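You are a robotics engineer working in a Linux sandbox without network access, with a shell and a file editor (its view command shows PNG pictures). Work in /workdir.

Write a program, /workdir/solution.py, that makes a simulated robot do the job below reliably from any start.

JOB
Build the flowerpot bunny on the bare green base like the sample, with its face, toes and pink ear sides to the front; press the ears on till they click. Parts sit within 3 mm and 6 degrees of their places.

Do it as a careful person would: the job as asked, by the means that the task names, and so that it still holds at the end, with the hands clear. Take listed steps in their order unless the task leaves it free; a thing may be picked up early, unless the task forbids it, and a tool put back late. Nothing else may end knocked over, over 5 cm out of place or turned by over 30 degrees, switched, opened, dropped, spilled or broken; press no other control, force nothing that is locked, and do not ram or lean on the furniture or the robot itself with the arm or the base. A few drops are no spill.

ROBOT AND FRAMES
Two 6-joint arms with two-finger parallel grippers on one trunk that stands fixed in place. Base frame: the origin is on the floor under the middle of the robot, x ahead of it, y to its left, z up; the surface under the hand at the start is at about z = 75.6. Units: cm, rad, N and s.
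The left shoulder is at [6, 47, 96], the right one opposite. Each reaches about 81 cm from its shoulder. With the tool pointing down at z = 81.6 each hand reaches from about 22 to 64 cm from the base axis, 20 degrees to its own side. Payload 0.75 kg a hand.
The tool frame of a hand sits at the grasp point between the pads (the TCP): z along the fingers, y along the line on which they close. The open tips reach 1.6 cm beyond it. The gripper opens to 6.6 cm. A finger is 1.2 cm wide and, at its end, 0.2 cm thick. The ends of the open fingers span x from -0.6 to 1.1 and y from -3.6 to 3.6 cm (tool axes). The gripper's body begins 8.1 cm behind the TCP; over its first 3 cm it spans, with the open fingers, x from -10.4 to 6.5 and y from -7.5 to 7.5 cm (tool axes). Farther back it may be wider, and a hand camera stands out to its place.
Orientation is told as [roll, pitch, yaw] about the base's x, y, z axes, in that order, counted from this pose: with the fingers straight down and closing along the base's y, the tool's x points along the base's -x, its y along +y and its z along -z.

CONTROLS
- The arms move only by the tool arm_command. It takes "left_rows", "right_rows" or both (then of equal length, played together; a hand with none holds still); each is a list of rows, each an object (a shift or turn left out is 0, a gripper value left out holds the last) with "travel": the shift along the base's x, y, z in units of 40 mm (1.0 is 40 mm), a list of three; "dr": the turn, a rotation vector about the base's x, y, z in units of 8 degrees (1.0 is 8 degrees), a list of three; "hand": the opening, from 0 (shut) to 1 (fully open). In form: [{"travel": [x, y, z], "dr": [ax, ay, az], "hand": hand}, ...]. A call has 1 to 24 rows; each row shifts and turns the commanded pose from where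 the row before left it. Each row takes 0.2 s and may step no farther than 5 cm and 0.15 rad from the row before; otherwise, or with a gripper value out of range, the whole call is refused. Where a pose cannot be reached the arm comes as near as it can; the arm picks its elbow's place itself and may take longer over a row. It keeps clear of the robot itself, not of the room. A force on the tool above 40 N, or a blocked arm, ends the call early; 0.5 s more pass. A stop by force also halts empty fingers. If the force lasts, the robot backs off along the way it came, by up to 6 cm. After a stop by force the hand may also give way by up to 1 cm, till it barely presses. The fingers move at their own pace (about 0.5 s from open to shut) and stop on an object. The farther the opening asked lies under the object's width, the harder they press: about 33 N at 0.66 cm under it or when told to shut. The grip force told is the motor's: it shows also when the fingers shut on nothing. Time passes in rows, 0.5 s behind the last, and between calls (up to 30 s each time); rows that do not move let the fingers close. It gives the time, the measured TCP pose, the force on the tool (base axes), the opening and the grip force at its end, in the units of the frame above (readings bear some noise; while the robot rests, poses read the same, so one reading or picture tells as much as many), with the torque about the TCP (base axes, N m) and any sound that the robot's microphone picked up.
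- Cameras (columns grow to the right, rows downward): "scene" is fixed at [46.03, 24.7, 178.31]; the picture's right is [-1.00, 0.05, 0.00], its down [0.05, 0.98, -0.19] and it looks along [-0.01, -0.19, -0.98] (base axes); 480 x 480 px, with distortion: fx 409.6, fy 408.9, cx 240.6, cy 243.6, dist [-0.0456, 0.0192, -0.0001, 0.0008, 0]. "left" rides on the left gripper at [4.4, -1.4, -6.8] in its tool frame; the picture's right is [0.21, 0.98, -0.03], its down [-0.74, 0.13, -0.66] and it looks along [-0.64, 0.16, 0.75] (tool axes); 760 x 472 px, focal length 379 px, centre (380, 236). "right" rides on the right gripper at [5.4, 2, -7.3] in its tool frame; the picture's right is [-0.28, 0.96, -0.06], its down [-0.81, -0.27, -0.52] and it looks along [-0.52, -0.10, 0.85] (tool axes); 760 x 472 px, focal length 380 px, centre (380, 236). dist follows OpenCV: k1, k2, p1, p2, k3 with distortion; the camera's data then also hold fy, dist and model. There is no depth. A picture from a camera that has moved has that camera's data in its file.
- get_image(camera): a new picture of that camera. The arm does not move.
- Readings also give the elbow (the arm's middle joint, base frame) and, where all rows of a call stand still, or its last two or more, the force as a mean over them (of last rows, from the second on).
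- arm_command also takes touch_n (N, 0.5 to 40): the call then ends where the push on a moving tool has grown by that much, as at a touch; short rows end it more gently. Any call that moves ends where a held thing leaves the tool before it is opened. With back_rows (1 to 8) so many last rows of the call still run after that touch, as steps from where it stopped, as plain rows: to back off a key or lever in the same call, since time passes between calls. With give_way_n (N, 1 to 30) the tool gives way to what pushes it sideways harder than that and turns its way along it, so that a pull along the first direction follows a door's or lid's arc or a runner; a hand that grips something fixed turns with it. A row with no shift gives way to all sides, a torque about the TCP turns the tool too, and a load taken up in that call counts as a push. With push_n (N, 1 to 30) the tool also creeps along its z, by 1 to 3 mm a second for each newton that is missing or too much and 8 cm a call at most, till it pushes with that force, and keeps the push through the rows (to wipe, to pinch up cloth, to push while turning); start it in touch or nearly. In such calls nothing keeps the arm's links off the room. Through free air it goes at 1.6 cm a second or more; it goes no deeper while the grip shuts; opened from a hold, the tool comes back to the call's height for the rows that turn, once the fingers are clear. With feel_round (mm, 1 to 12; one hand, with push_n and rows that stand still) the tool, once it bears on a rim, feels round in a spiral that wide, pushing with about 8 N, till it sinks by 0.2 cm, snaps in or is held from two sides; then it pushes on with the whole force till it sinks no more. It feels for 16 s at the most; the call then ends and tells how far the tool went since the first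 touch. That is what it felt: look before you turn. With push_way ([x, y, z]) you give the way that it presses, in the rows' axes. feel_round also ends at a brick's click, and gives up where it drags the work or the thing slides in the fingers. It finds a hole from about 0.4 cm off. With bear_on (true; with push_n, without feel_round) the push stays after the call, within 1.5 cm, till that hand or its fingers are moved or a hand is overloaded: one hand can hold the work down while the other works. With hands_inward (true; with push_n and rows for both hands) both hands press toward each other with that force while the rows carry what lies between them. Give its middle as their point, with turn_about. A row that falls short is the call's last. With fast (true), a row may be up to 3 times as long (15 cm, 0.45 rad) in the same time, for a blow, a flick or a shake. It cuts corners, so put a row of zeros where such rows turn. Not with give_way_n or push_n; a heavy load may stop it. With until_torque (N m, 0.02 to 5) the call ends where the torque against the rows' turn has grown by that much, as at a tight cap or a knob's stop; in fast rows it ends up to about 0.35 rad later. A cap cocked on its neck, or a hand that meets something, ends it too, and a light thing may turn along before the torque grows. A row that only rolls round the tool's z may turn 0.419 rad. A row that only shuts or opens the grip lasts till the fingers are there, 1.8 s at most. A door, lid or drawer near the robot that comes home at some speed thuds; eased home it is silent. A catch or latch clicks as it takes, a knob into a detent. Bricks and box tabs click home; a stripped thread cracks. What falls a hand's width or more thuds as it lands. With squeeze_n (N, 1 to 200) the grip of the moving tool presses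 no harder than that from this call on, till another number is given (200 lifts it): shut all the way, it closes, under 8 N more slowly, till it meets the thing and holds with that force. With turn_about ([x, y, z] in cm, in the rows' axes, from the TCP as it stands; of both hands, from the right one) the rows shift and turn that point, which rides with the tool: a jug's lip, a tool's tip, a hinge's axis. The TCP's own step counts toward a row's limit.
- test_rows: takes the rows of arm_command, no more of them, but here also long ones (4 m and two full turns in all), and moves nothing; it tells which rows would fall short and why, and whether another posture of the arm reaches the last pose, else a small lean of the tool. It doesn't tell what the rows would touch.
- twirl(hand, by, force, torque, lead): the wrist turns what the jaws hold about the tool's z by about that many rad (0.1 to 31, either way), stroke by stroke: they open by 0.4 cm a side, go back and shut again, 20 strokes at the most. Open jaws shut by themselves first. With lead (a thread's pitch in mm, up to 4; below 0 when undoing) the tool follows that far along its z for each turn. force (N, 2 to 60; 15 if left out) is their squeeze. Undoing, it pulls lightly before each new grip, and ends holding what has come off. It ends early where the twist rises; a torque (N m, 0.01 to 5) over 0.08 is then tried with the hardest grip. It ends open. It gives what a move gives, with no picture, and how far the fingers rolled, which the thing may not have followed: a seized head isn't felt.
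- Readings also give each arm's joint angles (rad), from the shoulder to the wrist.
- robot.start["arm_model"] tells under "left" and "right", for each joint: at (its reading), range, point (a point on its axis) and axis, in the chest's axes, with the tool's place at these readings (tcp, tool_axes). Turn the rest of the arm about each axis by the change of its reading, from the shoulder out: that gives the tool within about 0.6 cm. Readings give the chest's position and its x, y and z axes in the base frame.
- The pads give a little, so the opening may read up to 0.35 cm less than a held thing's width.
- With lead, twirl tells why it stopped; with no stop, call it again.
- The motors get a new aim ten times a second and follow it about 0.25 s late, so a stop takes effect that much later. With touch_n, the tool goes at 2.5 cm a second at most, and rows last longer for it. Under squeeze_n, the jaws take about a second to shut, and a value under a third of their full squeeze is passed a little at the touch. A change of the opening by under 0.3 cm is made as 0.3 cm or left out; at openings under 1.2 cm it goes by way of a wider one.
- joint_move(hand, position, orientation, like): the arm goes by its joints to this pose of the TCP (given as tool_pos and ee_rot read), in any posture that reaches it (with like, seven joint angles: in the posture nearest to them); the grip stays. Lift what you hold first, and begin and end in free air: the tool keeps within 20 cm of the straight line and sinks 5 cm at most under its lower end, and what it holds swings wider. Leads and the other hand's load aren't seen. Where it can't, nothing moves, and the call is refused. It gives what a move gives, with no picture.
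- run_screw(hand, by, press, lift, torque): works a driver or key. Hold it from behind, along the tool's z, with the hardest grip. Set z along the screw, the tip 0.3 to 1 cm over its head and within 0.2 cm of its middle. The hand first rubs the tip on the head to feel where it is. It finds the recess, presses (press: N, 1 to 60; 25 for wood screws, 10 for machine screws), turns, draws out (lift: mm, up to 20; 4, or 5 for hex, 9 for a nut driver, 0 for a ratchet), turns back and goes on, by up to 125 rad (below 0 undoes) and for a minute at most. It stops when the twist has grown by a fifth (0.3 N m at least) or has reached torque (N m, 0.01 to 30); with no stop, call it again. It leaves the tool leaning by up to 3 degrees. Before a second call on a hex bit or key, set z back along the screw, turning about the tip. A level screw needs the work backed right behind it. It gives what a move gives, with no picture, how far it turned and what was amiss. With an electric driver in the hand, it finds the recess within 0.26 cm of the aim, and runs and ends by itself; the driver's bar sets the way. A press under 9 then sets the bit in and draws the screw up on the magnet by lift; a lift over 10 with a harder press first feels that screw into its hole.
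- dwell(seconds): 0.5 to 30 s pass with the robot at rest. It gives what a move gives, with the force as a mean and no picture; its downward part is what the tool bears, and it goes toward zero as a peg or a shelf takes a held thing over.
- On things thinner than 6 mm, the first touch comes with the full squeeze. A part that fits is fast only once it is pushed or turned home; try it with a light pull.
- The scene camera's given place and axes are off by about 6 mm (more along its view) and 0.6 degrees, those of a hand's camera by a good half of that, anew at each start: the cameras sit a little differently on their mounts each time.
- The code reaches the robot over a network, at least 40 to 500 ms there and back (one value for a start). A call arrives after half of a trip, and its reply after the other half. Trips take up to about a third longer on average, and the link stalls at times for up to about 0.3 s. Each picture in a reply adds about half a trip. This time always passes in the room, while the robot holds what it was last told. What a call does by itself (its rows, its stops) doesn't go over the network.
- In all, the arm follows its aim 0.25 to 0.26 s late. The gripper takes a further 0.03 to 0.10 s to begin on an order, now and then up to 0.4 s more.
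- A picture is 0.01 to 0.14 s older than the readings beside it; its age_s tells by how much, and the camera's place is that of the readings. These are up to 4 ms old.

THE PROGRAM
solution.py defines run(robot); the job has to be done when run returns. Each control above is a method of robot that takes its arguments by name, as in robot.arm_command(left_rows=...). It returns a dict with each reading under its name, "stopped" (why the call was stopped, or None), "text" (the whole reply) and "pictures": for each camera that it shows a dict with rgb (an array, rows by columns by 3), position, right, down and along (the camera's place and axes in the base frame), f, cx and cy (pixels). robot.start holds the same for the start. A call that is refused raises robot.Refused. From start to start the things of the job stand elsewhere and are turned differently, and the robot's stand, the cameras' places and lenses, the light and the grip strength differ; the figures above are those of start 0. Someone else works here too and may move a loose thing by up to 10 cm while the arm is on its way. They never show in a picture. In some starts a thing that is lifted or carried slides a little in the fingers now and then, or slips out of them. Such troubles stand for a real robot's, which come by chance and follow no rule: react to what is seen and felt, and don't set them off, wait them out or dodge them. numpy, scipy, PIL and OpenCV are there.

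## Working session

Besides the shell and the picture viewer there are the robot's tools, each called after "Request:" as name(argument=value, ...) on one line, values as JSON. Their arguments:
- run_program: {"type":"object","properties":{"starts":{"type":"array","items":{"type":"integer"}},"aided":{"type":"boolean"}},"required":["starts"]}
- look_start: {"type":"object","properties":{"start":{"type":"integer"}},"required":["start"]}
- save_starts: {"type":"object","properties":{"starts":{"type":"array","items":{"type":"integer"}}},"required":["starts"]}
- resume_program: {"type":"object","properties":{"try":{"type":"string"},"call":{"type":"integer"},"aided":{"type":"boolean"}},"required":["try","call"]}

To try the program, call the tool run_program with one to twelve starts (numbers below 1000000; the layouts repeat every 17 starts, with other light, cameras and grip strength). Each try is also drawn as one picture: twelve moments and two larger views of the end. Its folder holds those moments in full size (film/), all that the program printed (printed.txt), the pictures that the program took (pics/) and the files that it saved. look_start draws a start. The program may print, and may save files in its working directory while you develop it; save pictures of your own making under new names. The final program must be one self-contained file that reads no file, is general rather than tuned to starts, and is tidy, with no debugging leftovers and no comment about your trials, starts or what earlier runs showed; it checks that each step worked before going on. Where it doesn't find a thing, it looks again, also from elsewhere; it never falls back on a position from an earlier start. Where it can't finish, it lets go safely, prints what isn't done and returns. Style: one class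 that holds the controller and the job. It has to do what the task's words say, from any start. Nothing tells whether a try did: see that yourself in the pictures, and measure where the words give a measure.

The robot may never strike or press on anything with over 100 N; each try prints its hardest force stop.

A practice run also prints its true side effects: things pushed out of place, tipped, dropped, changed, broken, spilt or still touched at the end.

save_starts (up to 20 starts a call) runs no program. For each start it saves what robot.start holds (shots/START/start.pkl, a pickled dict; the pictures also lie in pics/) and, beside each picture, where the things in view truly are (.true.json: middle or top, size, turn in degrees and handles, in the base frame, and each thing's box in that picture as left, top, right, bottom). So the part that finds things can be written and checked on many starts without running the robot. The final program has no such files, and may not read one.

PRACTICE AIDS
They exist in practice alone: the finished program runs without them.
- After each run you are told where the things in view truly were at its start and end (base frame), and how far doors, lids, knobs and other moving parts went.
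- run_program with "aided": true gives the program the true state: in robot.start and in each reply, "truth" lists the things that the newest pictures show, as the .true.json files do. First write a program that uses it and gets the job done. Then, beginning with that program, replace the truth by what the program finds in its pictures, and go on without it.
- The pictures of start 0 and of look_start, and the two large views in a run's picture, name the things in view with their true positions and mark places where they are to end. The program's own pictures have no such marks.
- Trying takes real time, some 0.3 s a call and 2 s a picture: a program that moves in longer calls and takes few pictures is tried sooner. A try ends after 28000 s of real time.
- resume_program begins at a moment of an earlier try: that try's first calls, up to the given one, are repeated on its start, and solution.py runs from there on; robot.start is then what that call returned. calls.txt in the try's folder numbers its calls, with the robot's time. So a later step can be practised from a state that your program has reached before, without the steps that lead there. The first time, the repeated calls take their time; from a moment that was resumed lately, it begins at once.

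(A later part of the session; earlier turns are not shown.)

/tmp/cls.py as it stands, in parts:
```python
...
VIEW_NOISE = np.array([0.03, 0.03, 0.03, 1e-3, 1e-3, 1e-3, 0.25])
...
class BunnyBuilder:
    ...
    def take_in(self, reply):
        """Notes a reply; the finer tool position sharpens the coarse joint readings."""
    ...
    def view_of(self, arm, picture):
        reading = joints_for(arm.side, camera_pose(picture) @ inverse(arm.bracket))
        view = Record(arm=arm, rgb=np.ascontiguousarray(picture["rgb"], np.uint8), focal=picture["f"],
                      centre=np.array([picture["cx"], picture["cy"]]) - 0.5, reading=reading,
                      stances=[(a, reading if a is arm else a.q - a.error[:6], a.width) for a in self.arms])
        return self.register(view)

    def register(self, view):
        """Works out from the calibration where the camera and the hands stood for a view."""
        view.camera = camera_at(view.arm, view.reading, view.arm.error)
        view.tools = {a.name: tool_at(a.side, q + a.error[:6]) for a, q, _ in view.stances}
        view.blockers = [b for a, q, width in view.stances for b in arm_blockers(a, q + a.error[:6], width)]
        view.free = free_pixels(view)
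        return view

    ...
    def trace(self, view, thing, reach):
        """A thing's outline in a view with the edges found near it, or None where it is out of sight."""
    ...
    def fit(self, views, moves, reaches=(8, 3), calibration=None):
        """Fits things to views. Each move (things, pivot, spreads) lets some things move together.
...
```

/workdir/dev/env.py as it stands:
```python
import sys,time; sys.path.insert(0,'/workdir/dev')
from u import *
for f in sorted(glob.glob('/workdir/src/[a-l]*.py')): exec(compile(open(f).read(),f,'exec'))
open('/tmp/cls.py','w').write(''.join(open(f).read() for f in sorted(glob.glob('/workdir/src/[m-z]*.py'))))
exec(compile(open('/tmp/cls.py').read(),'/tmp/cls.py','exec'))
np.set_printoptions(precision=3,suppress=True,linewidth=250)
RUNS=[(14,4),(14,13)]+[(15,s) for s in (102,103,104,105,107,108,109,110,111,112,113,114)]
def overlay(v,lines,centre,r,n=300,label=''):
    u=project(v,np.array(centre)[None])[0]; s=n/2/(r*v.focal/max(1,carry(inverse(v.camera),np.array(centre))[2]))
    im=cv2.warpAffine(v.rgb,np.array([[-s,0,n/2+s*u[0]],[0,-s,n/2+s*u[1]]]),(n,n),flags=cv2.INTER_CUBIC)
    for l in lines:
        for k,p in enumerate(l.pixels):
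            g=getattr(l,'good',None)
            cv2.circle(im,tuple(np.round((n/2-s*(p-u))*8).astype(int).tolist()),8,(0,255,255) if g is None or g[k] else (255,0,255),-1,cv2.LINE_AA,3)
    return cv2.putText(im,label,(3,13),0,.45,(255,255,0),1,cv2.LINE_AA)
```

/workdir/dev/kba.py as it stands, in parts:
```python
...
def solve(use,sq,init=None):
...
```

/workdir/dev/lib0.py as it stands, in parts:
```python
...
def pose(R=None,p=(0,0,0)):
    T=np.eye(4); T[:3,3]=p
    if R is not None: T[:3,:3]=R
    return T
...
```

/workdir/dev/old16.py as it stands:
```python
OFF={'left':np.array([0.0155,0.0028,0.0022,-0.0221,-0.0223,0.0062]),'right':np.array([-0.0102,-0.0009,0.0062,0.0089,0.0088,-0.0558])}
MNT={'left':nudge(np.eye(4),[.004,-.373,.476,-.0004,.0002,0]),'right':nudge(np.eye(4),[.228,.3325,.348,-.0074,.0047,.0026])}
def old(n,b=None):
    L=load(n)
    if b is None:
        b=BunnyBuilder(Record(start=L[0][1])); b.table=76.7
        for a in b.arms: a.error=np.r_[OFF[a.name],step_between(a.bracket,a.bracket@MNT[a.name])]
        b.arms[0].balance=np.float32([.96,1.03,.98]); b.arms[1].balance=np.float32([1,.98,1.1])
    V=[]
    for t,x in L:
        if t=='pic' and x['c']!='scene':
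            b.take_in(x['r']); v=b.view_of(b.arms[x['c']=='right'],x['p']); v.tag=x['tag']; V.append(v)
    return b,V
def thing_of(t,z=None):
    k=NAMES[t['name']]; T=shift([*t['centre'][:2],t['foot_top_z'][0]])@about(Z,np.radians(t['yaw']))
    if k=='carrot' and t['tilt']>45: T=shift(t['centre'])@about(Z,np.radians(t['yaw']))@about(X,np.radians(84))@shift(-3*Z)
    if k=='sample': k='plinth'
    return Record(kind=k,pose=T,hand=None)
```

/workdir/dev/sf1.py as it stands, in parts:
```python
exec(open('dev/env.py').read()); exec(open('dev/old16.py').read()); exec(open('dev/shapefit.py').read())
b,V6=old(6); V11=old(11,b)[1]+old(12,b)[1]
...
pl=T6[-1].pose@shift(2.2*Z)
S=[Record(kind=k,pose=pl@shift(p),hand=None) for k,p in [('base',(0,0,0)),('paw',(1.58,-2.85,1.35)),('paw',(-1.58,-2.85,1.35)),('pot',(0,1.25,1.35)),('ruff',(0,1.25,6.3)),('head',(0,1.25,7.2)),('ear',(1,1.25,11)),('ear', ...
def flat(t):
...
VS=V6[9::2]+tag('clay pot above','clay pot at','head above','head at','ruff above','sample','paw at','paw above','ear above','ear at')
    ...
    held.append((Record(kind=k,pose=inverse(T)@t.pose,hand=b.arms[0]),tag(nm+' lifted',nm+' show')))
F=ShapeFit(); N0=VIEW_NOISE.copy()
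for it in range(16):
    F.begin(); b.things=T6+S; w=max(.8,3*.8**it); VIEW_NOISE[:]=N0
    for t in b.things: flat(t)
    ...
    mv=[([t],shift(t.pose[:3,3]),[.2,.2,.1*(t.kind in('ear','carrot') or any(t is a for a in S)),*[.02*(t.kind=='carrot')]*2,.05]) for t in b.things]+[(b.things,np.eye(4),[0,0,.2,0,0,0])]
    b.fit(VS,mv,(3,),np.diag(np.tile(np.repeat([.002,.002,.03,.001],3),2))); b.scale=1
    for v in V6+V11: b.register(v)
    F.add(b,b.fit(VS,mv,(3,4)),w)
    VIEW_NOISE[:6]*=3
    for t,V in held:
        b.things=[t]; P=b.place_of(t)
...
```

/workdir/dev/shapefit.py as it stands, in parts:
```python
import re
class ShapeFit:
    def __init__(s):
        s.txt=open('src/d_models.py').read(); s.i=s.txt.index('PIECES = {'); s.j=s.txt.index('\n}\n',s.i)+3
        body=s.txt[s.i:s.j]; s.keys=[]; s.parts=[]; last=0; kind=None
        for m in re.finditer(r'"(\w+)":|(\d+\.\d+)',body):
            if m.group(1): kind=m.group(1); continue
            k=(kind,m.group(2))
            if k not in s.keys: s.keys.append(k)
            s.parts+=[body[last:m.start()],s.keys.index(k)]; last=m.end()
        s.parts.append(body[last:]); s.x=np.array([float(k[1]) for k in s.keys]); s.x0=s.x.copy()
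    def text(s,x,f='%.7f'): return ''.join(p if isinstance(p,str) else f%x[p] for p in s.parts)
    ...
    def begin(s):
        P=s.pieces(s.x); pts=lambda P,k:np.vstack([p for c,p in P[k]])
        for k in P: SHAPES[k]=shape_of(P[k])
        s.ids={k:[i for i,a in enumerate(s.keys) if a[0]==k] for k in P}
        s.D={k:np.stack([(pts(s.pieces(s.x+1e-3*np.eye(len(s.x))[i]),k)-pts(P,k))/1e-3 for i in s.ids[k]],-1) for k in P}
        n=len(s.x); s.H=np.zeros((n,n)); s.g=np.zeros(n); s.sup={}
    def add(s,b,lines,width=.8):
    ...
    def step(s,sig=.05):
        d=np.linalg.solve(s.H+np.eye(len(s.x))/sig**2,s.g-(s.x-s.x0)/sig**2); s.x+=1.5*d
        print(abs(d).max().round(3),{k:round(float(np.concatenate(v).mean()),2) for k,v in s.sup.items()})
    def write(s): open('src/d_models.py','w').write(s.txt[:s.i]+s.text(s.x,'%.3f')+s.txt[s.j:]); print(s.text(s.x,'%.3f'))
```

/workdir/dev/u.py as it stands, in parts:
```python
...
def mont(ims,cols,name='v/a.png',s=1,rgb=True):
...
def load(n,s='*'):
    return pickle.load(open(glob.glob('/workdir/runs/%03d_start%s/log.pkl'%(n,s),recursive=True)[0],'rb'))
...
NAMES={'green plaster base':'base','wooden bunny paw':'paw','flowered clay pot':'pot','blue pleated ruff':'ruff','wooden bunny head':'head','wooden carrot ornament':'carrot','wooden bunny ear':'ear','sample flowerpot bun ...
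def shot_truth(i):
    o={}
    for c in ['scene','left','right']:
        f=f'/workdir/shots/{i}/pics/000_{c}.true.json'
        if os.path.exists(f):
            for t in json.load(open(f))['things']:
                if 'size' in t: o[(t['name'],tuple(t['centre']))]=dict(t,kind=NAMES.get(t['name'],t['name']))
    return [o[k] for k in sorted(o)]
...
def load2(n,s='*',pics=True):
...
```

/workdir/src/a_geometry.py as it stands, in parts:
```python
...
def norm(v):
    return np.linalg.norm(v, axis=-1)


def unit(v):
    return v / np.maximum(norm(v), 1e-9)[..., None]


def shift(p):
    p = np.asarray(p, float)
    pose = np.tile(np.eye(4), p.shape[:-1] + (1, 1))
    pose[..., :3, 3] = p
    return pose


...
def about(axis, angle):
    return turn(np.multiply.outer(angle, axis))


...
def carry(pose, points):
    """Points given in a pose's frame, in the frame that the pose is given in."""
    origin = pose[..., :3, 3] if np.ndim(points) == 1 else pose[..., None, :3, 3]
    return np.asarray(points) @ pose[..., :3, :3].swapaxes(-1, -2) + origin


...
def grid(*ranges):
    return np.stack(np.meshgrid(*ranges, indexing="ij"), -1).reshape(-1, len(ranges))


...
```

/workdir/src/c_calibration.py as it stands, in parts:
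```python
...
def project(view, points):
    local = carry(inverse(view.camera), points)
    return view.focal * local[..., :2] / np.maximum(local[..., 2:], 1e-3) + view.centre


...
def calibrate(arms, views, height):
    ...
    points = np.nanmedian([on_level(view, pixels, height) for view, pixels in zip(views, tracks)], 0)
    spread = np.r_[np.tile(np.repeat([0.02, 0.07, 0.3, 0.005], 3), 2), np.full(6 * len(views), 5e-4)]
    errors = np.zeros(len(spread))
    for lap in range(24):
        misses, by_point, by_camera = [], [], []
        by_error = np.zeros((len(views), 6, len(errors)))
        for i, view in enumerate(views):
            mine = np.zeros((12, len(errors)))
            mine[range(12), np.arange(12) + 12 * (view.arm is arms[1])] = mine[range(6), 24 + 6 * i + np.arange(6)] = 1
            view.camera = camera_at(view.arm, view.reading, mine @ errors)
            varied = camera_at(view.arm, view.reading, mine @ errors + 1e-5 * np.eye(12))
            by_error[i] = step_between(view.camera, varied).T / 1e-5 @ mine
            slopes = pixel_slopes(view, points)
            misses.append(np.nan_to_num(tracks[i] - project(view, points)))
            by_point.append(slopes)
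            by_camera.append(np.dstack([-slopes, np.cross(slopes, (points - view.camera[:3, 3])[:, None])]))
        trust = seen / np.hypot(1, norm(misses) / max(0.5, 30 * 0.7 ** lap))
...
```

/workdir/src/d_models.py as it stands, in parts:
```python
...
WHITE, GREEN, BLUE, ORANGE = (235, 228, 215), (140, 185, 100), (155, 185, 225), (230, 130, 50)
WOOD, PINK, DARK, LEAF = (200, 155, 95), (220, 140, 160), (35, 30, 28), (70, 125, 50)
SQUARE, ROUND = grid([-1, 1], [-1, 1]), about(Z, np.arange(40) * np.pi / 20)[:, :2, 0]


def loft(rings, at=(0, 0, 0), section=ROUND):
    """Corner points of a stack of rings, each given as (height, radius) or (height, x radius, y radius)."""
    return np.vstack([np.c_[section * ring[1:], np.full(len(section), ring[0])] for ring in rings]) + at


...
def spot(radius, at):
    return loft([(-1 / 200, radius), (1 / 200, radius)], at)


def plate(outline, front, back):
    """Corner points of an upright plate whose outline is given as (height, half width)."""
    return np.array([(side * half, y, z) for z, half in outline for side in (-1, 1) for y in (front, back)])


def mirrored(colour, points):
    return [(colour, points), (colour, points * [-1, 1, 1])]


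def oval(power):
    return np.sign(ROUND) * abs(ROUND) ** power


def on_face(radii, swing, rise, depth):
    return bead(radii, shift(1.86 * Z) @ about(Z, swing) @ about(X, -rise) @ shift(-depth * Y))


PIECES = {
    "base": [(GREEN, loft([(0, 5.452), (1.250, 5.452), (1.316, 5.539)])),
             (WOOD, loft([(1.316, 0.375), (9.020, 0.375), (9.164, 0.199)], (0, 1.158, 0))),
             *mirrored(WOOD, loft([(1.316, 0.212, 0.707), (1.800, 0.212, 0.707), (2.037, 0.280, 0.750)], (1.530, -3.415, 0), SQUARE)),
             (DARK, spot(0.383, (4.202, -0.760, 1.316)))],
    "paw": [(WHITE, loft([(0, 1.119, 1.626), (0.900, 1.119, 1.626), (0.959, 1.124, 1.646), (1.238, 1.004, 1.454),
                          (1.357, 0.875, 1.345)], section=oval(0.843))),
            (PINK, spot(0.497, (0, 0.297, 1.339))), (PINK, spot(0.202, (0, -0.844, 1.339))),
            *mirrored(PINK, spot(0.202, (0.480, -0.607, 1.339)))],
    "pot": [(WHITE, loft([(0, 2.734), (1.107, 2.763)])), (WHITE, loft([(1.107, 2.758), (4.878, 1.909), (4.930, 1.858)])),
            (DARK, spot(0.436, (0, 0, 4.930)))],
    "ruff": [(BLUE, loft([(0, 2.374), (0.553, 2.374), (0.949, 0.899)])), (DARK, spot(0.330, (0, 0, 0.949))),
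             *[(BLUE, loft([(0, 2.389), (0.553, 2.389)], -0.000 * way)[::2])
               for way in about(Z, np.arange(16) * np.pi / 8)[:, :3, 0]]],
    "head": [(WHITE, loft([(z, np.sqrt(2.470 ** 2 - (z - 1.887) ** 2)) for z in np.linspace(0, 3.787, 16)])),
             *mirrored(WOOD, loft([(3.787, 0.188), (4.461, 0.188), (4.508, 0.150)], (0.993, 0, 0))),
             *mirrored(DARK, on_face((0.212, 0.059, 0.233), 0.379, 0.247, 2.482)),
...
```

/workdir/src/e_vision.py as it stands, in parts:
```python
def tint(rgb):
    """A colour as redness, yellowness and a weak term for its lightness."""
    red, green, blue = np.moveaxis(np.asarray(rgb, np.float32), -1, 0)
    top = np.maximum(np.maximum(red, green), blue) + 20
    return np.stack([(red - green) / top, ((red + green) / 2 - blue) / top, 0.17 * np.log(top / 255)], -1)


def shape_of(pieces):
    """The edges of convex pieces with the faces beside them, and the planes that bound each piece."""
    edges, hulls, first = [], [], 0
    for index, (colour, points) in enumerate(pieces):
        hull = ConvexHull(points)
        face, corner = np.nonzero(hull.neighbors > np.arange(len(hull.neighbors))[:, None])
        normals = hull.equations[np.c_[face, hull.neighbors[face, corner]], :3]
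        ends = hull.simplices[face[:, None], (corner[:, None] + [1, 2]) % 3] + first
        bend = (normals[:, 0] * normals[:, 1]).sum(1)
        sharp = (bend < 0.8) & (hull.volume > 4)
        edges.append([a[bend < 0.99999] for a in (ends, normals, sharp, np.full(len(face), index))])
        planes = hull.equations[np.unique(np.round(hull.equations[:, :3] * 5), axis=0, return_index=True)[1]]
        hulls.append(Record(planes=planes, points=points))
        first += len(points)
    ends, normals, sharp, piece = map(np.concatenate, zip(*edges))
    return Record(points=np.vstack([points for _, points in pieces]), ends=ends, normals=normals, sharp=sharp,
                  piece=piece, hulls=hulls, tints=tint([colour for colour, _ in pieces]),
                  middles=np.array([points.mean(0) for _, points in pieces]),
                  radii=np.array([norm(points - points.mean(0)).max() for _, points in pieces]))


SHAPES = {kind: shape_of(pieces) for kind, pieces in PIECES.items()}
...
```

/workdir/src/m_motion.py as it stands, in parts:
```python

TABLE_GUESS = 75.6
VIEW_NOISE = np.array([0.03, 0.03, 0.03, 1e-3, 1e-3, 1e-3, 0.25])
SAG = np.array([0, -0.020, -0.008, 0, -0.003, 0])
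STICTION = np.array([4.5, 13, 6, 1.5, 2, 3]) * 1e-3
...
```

View /workdir/v/a.png

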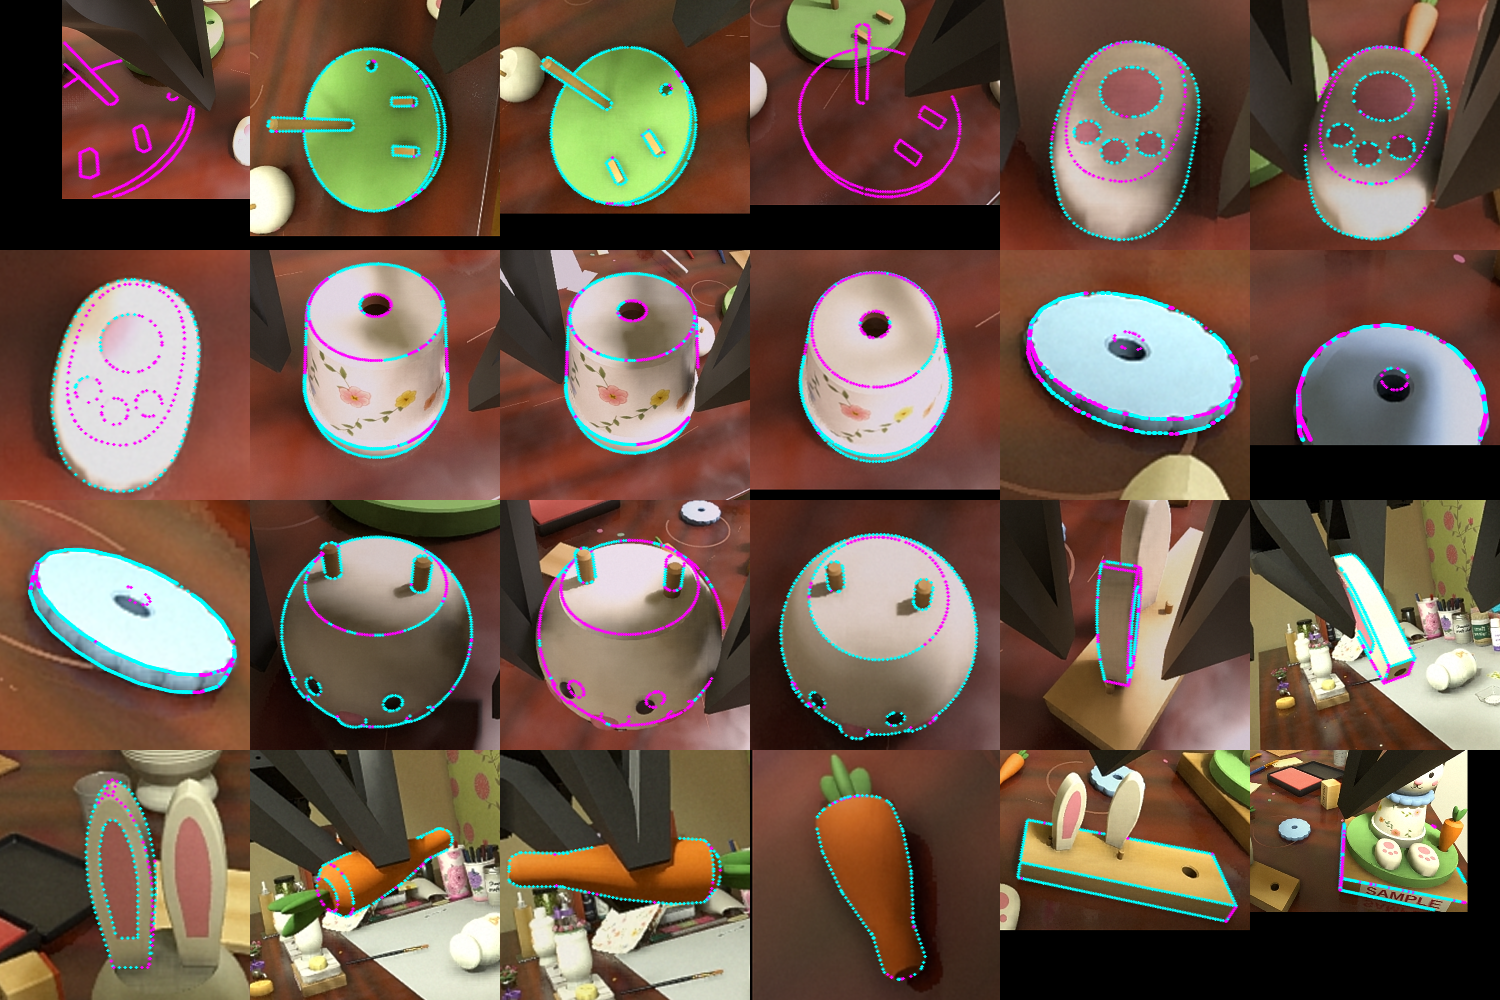

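```bash
cd /workdir && cat > /tmp/a.py <<'E'
exec(open('dev/env.py').read())
D={}
for i in range(35):
    for t in shot_truth(i):
        if t['kind'] in NAMES.values(): D[i%17,t['kind']]=t['size']
K=list(NAMES.values()); A=np.array([[D.get((i,k),[np.nan]*3) for k in K] for i in range(17)])
s=A[:,0,0]/11
for it in range(9):
    m=np.nanmean(A/s[:,None,None],0); s=np.nansum(A*m,(1,2))/np.nansum(m*m*np.isfinite(A),(1,2)); s/=s[16]
print(s)
for j,k in enumerate(K): print(k,m[j],np.nanstd(A[:,j]/s[:,None],0))
pickle.dump(s,open('dev/scales.pkl','wb'))
exec(open('dev/old16.py').read())
for n,sn in RUNS:
    L=load2(n,sn); b=BunnyBuilder(Record(start=L[0][2])); E,C,P=pickle.load(open(f'dev/cal_{sn}.pkl','rb'))
    for a,e in zip(b.arms,E): a.error=e
    V=[]
    for nm,k,r in L[1:]:
        if nm!='get_image': b.take_in(r)
        for h,p in r['pictures'].items(): V.append(b.view_of(b.arms[h=='right'],p))
    th=[thing_of(t) for t in L[0][2]['truth'] if t['name'] in NAMES]; o=[]
    pts=np.vstack([carry(t.pose,loft([({'head':3.8,'pot':4.95}[t.kind],1.3)])) for t in th if t.kind in('head','pot')])
    for a in b.arms:
        W=[];Fg=[];Br=[]
        for v in V:
            if v.arm is a:
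                u=project(v,pts).astype(int); u=u[((u>0)&(u<[760,472])).all(1)]; c=v.rgb[u[:,1],u[:,0]][v.free[u[:,1],u[:,0]]>0].astype(float); W+=list(c[(c.max(1)<245)&(c.min(1)>100)])
                Fg.append(np.median(v.rgb[cv2.dilate(v.free,np.ones((21,21)))==0][::20],0)); c=v.rgb[::4,::4].reshape(-1,3).astype(float); Br+=list(c[(c.max(1)<245)&(c.min(1)>150)&(c.min(1)>.7*c.max(1))])
        r=lambda c:np.median(np.array(c)/np.array(c)[:,1:2],0)[[0,2]].round(2)
        o+=[r(W),r(Fg),r(Br),'|']
    print(sn,*o)
E
python3 /tmp/a.py
```

```text
[0.992 1.028 1.018 1.043 1.008 0.985 1.057 1.027 1.008 0.972 1.041 1.045 1.007 1.068 1.016 1.033 1.   ]
base [10.975 10.975  9.234] [0.032 0.032 0.027]
paw [2.277 3.28  1.406] [0.027 0.025 0.028]
pot [5.528 5.372 4.951] [0.029 0.025 0.026]
ruff [4.859 4.859 0.87 ] [0.025 0.025 0.026]
head [4.94  4.796 4.565] [0.028 0.028 0.028]
carrot [1.516 1.516 6.086] [0.027 0.027 0.031]
ear [1.758 0.963 5.574] [0.028 0.028 0.025]
sample [11.407 11.407 18.848] [0.018 0.018 0.029]
holder [12.381  3.804  2.185] [0.02  0.029 0.028]
4 [1.03 1.01] [1.1  0.89] [1.03 0.99] | [0.99 0.95] [1.08 0.8 ] [1.   0.91] |
13 [1.03 0.91] [1.09 0.8 ] [1.01 0.95] | [0.97 1.  ] [1.05 0.83] [0.97 0.97] |
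102 [1.05 0.91] [1.07 0.84] [0.99 0.95] | [1.04 0.95] [1.03 0.89] [1.   1.02] |
103 [1.   0.92] [1.06 0.85] [1.   0.96] | [1. 1.] [1.12 0.76] [1.03 0.91] |
104 [0.99 1.02] [1.03 0.93] [0.98 1.03] | [1.02 1.02] [1.1  0.85] [1.02 1.  ] |
105 [1.05 0.91] [1.07 0.87] [1.02 0.97] | [1.   0.97] [1.06 0.88] [0.99 0.99] |
107 [1.01 0.92] [1.03 0.88] [0.98 0.96] | [0.96 1.03] [1.04 0.9 ] [0.98 1.02] |
108 [1.   1.02] [1.02 0.92] [0.99 1.02] | [1.09 0.88] [1.15 0.71] [1.08 0.86] |
109 [1.03 0.98] [1.09 0.86] [1.03 0.96] | [1.06 0.81] [1.11 0.73] [1.05 0.85] |
110 [0.94 0.99] [1.   0.87] [0.94 0.96] | [1.16 0.85] [1.24 0.74] [1.14 0.89] |
111 [1.05 1.03] [1.12 0.85] [1.03 0.98] | [1.07 0.86] [1.12 0.79] [1.06 0.9 ] |
112 [0.98 0.92] [1.02 0.84] [0.96 0.97] | [1.08 1.  ] [1.18 0.86] [1.09 0.98] |
113 [0.97 0.89] [1.03 0.83] [0.96 0.94] | [1.13 0.9 ] [1.17 0.82] [1.11 0.97] |
114 [1.07 0.91] [1.09 0.9 ] [1.04 1.01] | [1.   0.93] [1.03 0.79] [0.98 0.92] |
```

```bash
cd /workdir && python3 - <<'E'
p='src/e_vision.py'; s=open(p).read()
s=s.replace("blue) + 20","blue) + 40").replace("0.17 * np.log(top / 255)","0.22 * np.log(top / 255)")
s=s.replace('''def shape_of(pieces):''','''def white_balance(views):
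    """Gains that make a camera's bright, pale pixels grey."""
    colours = np.vstack([view.rgb[::4, ::4].reshape(-1, 3) for view in views] + [(200, 200, 200)]).astype(np.float32)
    pale = colours[(colours.max(1) < 245) & (colours.min(1) > np.maximum(150, 0.7 * colours.max(1)))]
    return np.median(pale.mean(1, keepdims=True) / pale, 0)


def shape_of(pieces):''')
open(p,'w').write(s)
p='src/n_seeing.py'; s=open(p).read(); s=s.replace("0.04 *","SIZE_SPREAD *"); open(p,'w').write(s)
p='src/m_motion.py'; s=open(p).read(); s=s.replace("TABLE_GUESS = 75.6\n","TABLE_GUESS = 75.6\nSIZE_SPREAD = 0.04\n"); open(p,'w').write(s)
p='src/d_models.py'; s=open(p).read()
s=s[:s.index("PIECES = {")]+'''PIECES = {
    "base": [(GREEN, loft([(0, 5.49), (1.38, 5.49), (1.45, 5.43)])),
             (WOOD, loft([(1.45, 0.375), (9.10, 0.375), (9.234, 0.25)], (0, 1.16, 0))),
             *mirrored(WOOD, loft([(1.45, 0.26, 0.75), (1.85, 0.26, 0.75), (2.15, 0.20, 0.69)], (1.53, -3.42, 0), SQUARE)),
             ((35, 50, 25), spot(0.40, (4.20, -0.74, 1.45)))],
    "paw": [(WHITE, loft([(0, 1.12, 1.63), (1.02, 1.12, 1.63), (1.28, 1.02, 1.51), (1.406, 0.87, 1.34)],
                         section=oval(0.86))),
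            (PINK, spot(0.50, (0, 0.30, 1.406))), (PINK, spot(0.20, (0, -0.84, 1.406))),
            *mirrored(PINK, spot(0.20, (0.48, -0.61, 1.406)))],
    "pot": [(WHITE, loft([(0, 2.75), (1.11, 2.75)])), (WHITE, loft([(1.11, 2.58), (4.88, 1.93), (4.951, 1.86)])),
            (HOLE, spot(0.44, (0, 0, 4.951)))],
    "ruff": [(BLUE, loft([(0, 0.90), (0.15, 2.15), (0.73, 2.15), (0.87, 0.90)])), (HOLE, spot(0.43, (0, 0, 0.87))),
             *[(BLUE, loft([(0.17, 0.55), (0.72, 0.55)], 1.88 * way)[::2])
               for way in about(Z, np.arange(16) * np.pi / 8)[:, :3, 0]]],
'''+s[s.index('    "head"'):].replace("4.461","4.490").replace("4.508, 0.150","4.565, 0.120").replace("3.787","3.81").replace("(1.445,","(1.53,").replace("(1.867,","(2.17,")
s=s.replace("WOOD, PINK, DARK, LEAF = (200, 155, 95), (220, 140, 160), (35, 30, 28), (70, 125, 50)","WOOD, PINK, DARK, HOLE = (200, 155, 95), (220, 140, 160), (35, 30, 28), (45, 28, 24)")
open(p,'w').write(s)
E
cat >> dev/old16.py <<'E'
def surveyed(n,sn):
    L=load2(n,sn); b=BunnyBuilder(Record(start=L[0][2])); E,C,P=pickle.load(open(f'/workdir/dev/cal_{sn}.pkl','rb'))
    for a,e in zip(b.arms,E): a.error=e
    V=[]
    for nm,k,r in L[1:]:
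        if nm!='get_image': b.take_in(r)
        for h,p in r['pictures'].items(): V.append(b.view_of(b.arms[h=='right'],p))
    for a in b.arms: a.balance=white_balance([v for v in V if v.arm is a])
    return b,V,P
E
cat > /tmp/a.py <<'E'
exec(open('dev/env.py').read()); exec(open('dev/old16.py').read())
b,V6=old(6); V=old(12,b)[1]; ims=[]
v=[v for v in V if v.tag=='ruff above'][0]
for v in [v]+sorted(V6,key=lambda v:norm(v.camera[:3,3]-[44,-9,77])+99*(abs(project(v,np.array([44,-9,77.]))-[380,150])>[150,150]).any())[:3]:
    P=np.c_[grid(np.linspace(-3,3,370),np.linspace(-3,3,370))+[43.85,-8.9],np.full(370*370,77.35)]
    ims.append(cv2.remap(v.rgb,project(v,P).reshape(370,370,2).astype(np.float32),None,cv2.INTER_CUBIC))
for v in sorted(V6+V,key=lambda v:unit(v.camera[:3,3]-[40.7,-21.5,85.8])[2]+.01*norm(v.camera[:3,3]-[40.7,-21.5,85.8])+99*(abs(project(v,np.array([40.7,-21.5,85.8]))-[380,236])>[110,200]).any())[:4]:
    ims.append(overlay(v,[],[40.7,-21.5,85.8],3.5,370))
mont(ims,4)
E
python3 /tmp/a.py
```

```text
(no output)
```

View /workdir/v/a.png

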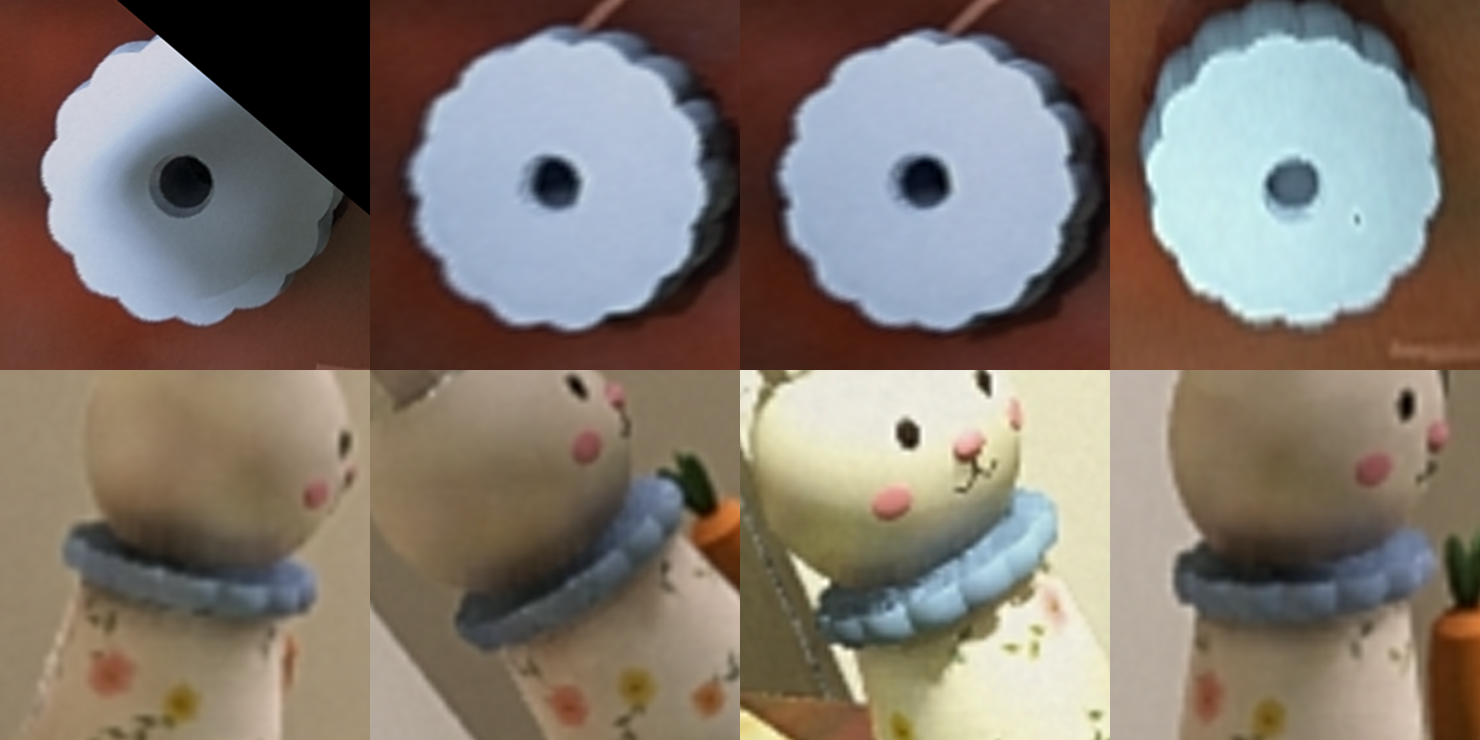

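```bash
cd /workdir && python3 - <<'E'
p='src/d_models.py'; s=open(p).read()
s=s.replace("loft([(0, 0.90), (0.15, 2.15), (0.73, 2.15), (0.87, 0.90)])), (HOLE, spot(0.43, (0, 0, 0.87)))","loft([(0, 2.15), (0.82, 2.15)])), (HOLE, spot(0.43, (0, 0, 0.82)))").replace("[(0.17, 0.55), (0.72, 0.55)], 1.88","[(0.07, 0.60), (0.78, 0.60)], 1.86").replace("np.arange(16) * np.pi / 8","np.arange(14) * np.pi / 7")
open(p,'w').write(s)
p='dev/shapefit.py'; s=open(p).read()
s=s.replace("        d=np.linalg.solve(s.H+np.eye(len(s.x))/sig**2","        sig=np.array([1e-4 if k[1] in FROZEN else sig for k in s.keys])\n        d=np.linalg.solve(s.H+np.eye(len(s.x))/sig**2").replace("import re","import re\nFROZEN=['9.234','4.951','1.406','4.565']").replace("s.x+=1.5*d","s.x+=np.clip(1.3*d,-.04,.04)")
open(p,'w').write(s)
s=open('dev/sf1.py').read()
s=s.replace("(1.58,-2.85,1.35)","(1.53,-3.42,1.45)").replace("(-1.58,-2.85,1.35)","(-1.53,-3.42,1.45)").replace("1.25,","1.16,")
s=s.replace("F=ShapeFit()","""SV=[surveyed(*r)[:2] for r in RUNS]; SC=pickle.load(open('dev/scales.pkl','rb')); SIZE_SPREAD=0
CAL=np.diag(np.tile(np.repeat([.005,.005,.03,.002],3),2))
def anchored(b,V,it,skip=()):
    b.things=[thing_of(t) for t in b.robot.start['truth'] if t['name'] in NAMES and NAMES[t['name']] not in skip]
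    mv=[([t],shift(t.pose[:3,3]),[.1,.1,.1,.03,.03,.03] if t.kind=='carrot' else [.01,.01,.05*(t.kind=='ear'),0,0,.15 if t.kind=='ruff' else .004]) for t in b.things]+[(b.things,np.eye(4),[0,0,.005,0,0,0])]
    L=b.fit(V,mv,(9,4,3,3) if it==0 else (3,3,3),CAL)
    if it<3:
        for v in V: b.register(v)
    return L
for it in range(3): anchored(b,V6[9:],it,('base',))
for v in V6+V11: b.register(v)
print([a.error for a in b.arms])
F=ShapeFit()""")
s=s.replace("""    b.fit(VS,mv,(3,),np.diag(np.tile(np.repeat([.002,.002,.03,.001],3),2))); b.scale=1
    for v in V6+V11: b.register(v)
""","")
s=s.replace("    VIEW_NOISE[:6]*=3\n","""    for (bb,VV),r in list(zip(SV,RUNS))[it%2::2]:
        bb.scale=SC[r[1]%17]; F.add(bb,anchored(bb,VV,it//2),min(w,1.2))
    VIEW_NOISE[:6]*=3
""").replace("range(16)","range(12)").replace("3*.8**it","2*.8**it")
s+="\npickle.dump({r[1]:[a.error for a in bb.arms] for (bb,VV),r in zip(SV+[(b,0)],RUNS+[(0,16)])},open('dev/anchored.pkl','wb'))\n"
open('dev/sf1.py','w').write(s)
E
time python3 dev/sf1.py 2>&1 | tail -46
```

```text
0.036 {'base': 0.69, 'paw': 0.61, 'head': 0.66, 'carrot': 0.66, 'pot': 0.65, 'ruff': 0.34, 'ear': 0.54, 'holder': 0.59, 'plinth': 0.46}
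0.138 {'base': 0.69, 'paw': 0.57, 'head': 0.65, 'carrot': 0.62, 'pot': 0.66, 'ruff': 0.34, 'ear': 0.54, 'holder': 0.56, 'plinth': 0.43}
0.133 {'base': 0.69, 'paw': 0.61, 'head': 0.66, 'carrot': 0.67, 'pot': 0.65, 'ruff': 0.34, 'ear': 0.54, 'holder': 0.59, 'plinth': 0.45}
PIECES = {
    "base": [(GREEN, loft([(0, 5.426), (1.380, 5.426), (1.374, 5.533)])),
             (WOOD, loft([(1.374, 0.371), (9.025, 0.371), (9.234, 0.197)], (0, 1.143, 0))),
             *mirrored(WOOD, loft([(1.374, 0.253, 0.743), (1.837, 0.253, 0.743), (2.113, 0.264, 0.727)], (1.523, -3.426, 0), SQUARE)),
             ((35, 50, 25), spot(0.400, (4.200, -0.739, 1.374)))],
    "paw": [(WHITE, loft([(0, 1.104, 1.612), (1.073, 1.104, 1.612), (1.183, 1.073, 1.489), (1.406, 0.972, 1.386)],
                         section=oval(0.846))),
            (PINK, spot(0.492, (0, 0.294, 1.406))), (PINK, spot(0.195, (0, -0.852, 1.406))),
            *mirrored(PINK, spot(0.195, (0.479, -0.611, 1.406)))],
    "pot": [(WHITE, loft([(0, 2.768), (1.055, 2.768)])), (WHITE, loft([(1.055, 2.777), (4.956, 1.871), (4.951, 1.898)])),
            (HOLE, spot(0.415, (0, 0, 4.951)))],
    "ruff": [(BLUE, loft([(0, 2.356), (0.642, 2.356)])), (HOLE, spot(0.413, (0, 0, 0.642))),
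             *[(BLUE, loft([(0.116, 0.735), (0.644, 0.735)], 1.676 * way)[::2])
               for way in about(Z, np.arange(14) * np.pi / 7)[:, :3, 0]]],
    "head": [(WHITE, loft([(z, np.sqrt(2.481 ** 2 - (z - 1.897) ** 2)) for z in np.linspace(0, 3.800, 16)])),
             *mirrored(WOOD, loft([(3.800, 0.183), (4.448, 0.183), (4.565, 0.104)], (1.003, 0, 0))),
             *mirrored(DARK, on_face((0.208, -0.002, 0.240), 0.379, 0.245, 2.494)),
             *mirrored(PINK, on_face((0.361, 0.043, 0.264), 0.659, -0.115, 2.487)),
             (PINK, on_face((0.340, 0.194, 0.171), 0, -0.033, 2.481))],
    "ear": [(WHITE, plate([(0, 0.509), (1, 0.682), (2, 0.794), (3, 0.865), (4, 0.780), (4.544, 0.664), (5.188, 0.419),
                           (5.583, -0.002)], -0.459, 0.459)),
            (PINK, plate([(1.045, 0.294), (2, 0.395), (3, 0.498), (4, 0.426), (4.603, 0.251), (4.813, 0.090)],
                         -0.459 - 1 / 50, -0.459))],
    "carrot": [(ORANGE, loft([(0, 0.253), (0.213, 0.355), (2, 0.355)])),
               (ORANGE, loft([(0.548, 1 / 4), (2.481, 0.646), (3.566, 0.749), (4.329, 0.733), (4.612, 0.454)]))],
    "holder": [(WOOD, loft([(0, 6.211, 1.926), (1.474, 6.211, 1.926)], section=SQUARE))],
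    "plinth": [(WOOD, loft([(0, 5.699), (1.909, 5.699)], section=SQUARE))],
    "finger": [(DARK, np.array([
        (-0.110, 0.010, 1.610), (0.910, 0.020, 1.620), (-0.120, 0.150, 1.590), (0.890, 0.160, 1.600),
        (-2.700, 0.650, -4), (1.700, 0.600, -4), (-2.500, 2.700, -4), (1.800, 2.600, -4),
        (-3.300, 0.950, -7), (2.610, 0.960, -7), (-3.000, 2.710, -7), (2.400, 2.720, -7)]))],
}

base [0. 0. 0. 0. 0. 0.]
paw [ 1.425 -3.452  1.464  0.     0.    -0.019]
paw [-1.623 -3.377  1.47   0.     0.    -0.023]
pot [0.023 1.166 1.526 0.    0.    0.096]
ruff [ 0.012  1.15   6.533  0.     0.    -0.022]
head [ 0.01   1.154  7.312  0.     0.    -0.027]
ear [ 1.024  1.121 11.194  0.     0.    -0.068]
ear [-0.998  1.188 11.189  0.     0.    -0.03 ]
carrot [ 4.176 -0.838  0.454  0.005 -0.002 -0.007]
[ 0.007 -0.038  2.113  0.     0.     0.026] [('head', np.float64(76.74), np.float64(nan)), ('carrot', np.float64(77.11), np.float64(84.7)), ('ear', np.float64(78.29), np.float64(nan)), ('ear', np.float64(78.3), np.float64(0.0))]
real	4m51.978s
user	6m42.360s
sys	0m10.127s
```

View /workdir/v/a.png

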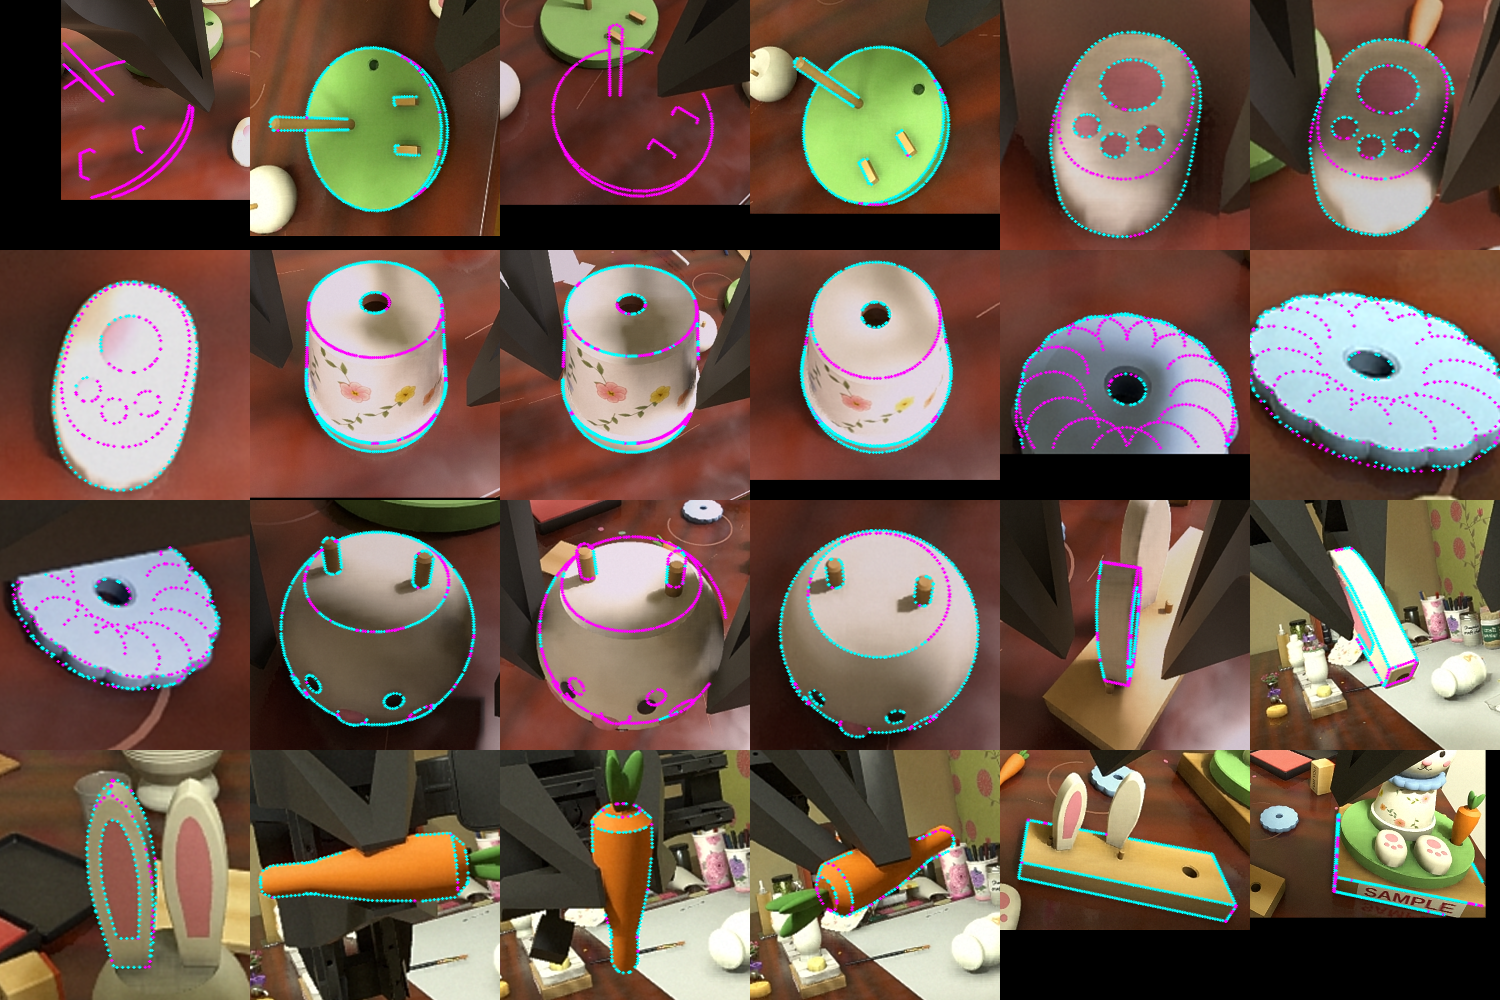

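```bash
cd /workdir && python3 - <<'E'
p='src/d_models.py'; s=open(p).read()
s=s[:s.index("PIECES = {")].replace("1.86 * Z","1.9 * Z")+'''PIECES = {
    "base": [(GREEN, loft([(0, 5.49), (1.45 - 1 / 20, 5.49), (1.45, 5.49 - 1 / 20)])),
             (WOOD, loft([(1.45, 0.371), (9.07, 0.371), (9.234, 0.23)], (0, 1.145, 0))),
             *mirrored(WOOD, loft([(1.45, 0.255, 0.745), (2.00, 0.255, 0.745), (2.17, 0.21, 0.69)],
                                  (1.523, -3.425, 0), SQUARE)),
             ((35, 50, 25), spot(0.40, (4.20, -0.74, 1.45)))],
    "paw": [(WHITE, loft([(0, 1.11, 1.62), (1.03, 1.11, 1.62), (1.28, 1.03, 1.50), (1.406, 0.89, 1.33)],
                         section=oval(0.85))),
            (PINK, spot(0.492, (0, 0.294, 1.406))), (PINK, spot(0.195, (0, -0.852, 1.406))),
            *mirrored(PINK, spot(0.195, (0.479, -0.611, 1.406)))],
    "pot": [(WHITE, loft([(0, 2.76), (1.08, 2.76)])), (WHITE, loft([(1.08, 2.60), (4.951, 1.90)])),
            (HOLE, spot(0.42, (0, 0, 4.951)))],
    "ruff": [(BLUE, loft([(0.08, 2.43), (0.78, 2.43)], section=circle(84))), (HOLE, spot(0.42, (0, 0, 0.78)))],
    "head": [(WHITE, loft([(z, np.sqrt(2.478 ** 2 - (z - 1.897) ** 2)) for z in np.linspace(0, 3.80, 16)])),
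             *mirrored(WOOD, loft([(3.80, 0.185), (4.46, 0.185), (4.565, 0.11)], (1.00, 0, 0))),
             *mirrored(DARK, on_face((0.21, 0.05, 0.24), 0.379, 0.245, 2.485)),
             *mirrored(PINK, on_face((0.36, 0.05, 0.264), 0.659, -0.115, 2.485)),
             (PINK, on_face((0.34, 0.194, 0.19), 0, -0.033, 2.48))],
    "ear": [(WHITE, plate([(0, 0.50), (1, 0.675), (2, 0.80), (3, 0.865), (4, 0.785), (4.55, 0.664), (5.19, 0.42),
                           (5.56, 0.06)], -0.459, 0.459)),
            (PINK, plate([(1.06, 0.30), (2, 0.43), (3, 0.50), (4, 0.426), (4.60, 0.25), (4.83, 0.09)],
                         -0.459 - 1 / 50, -0.459))],
    "carrot": [(ORANGE, loft([(0, 0.255), (0.20, 0.36), (2, 0.36)])),
               (ORANGE, loft([(0.55, 1 / 4), (2.46, 0.645), (3.58, 0.755), (4.34, 0.735), (4.63, 0.455)]))],
    "holder": [(WOOD, loft([(0, 6.20, 1.91), (1.50, 6.20, 1.91)], section=SQUARE))],
    "plinth": [(WOOD, loft([(0, 5.70), (2.05, 5.70)], section=SQUARE))],
'''+s[s.index('    "finger"'):]
s=s.replace("SQUARE, ROUND = grid([-1, 1], [-1, 1]), about(Z, np.arange(40) * np.pi / 20)[:, :2, 0]\n","""

def circle(corners):
    return about(Z, np.arange(corners) * 2 * np.pi / corners)[:, :2, 0]


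SQUARE, ROUND = grid([-1, 1], [-1, 1]), circle(40)
""")
open(p,'w').write(s)
p='src/e_vision.py'; s=open(p).read()
s=s.replace("JAWS = ","SHAPES[\"ruff\"].points[:168, :2] *= np.tile([1, 0.994, 0.974, 0.94, 0.974, 0.994], 28)[:, None]  # its scallops\nJAWS = ")
open(p,'w').write(s)
p='dev/shapefit.py'; s=open(p).read()
s=s.replace("        s.ids=","        exec([l for l in open('src/e_vision.py') if 'its scallops' in l][0])\n        s.ids=")
open(p,'w').write(s)
E
cat > dev/sf_finger.py <<'E'
exec(open('dev/env.py').read()); exec(open('dev/old16.py').read()); exec(open('dev/shapefit.py').read())
E=pickle.load(open('dev/anchored.pkl','rb')); S=[]
for r in RUNS:
    b,V,P=surveyed(*r)
    for a,e in zip(b.arms,E[r[1]]):
        a.error=e; W=[v for v in V if v.arm is a]; v=b.register(W[0]); v.rgb=np.mean([w.rgb for w in W],0).astype(np.uint8); v.blockers=[]
        S.append((b,v,[Record(kind='finger',hand=a,pose=np.diag([1.,s,1,1])@shift(3.3*Y)) for s in(1,-1)]))
F=ShapeFit(); VIEW_NOISE[:3]=.02
for it in range(25):
    F.begin(); SHAPES['finger'].sharp[:]=False; w=max(.8,14*.8**it); R=[]
    for b,v,T in S:
        L=[b.trace(v,t,int(3*w)+1) for t in T]
        for l in L: l.block=np.c_[l.by_camera*VIEW_NOISE[:6]*.2]; l.v=v; l.met=(l.worth*np.exp(-.5*l.offsets**2)).max(1)
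        b.total=np.zeros(6); F.add(b,L,w)
    F.step(.5)
print(F.text(F.x,'%.2f').split('finger')[1]); ims=[]
for b,v,T in S[:16]:
    im=np.clip(v.rgb*1.6,0,255).astype(np.uint8)
    for t in T:
        for p in b.trace(v,t,3).pixels[::3]: cv2.circle(im,tuple(map(int,p.round())),2,(0,255,255),-1)
    ims.append(im)
mont(ims,4,s=.5)
E
python3 dev/sf_finger.py | tail -8
```

```text
0.03 {'finger': 0.45}
0.086 {'finger': 0.45}
": [(DARK, np.array([
        (-0.16, 0.01, 1.70), (0.83, 0.03, 1.74), (-0.12, 0.15, 1.59), (0.72, 0.31, 1.78),
        (-1.78, 0.40, -4), (1.70, 0.60, -4), (-2.50, 1.78, -4), (1.96, 2.69, -4),
        (-3.23, 0.84, -7), (2.61, 0.96, -7), (-3.00, 2.71, -7), (2.22, 2.64, -7)]))],
}
```

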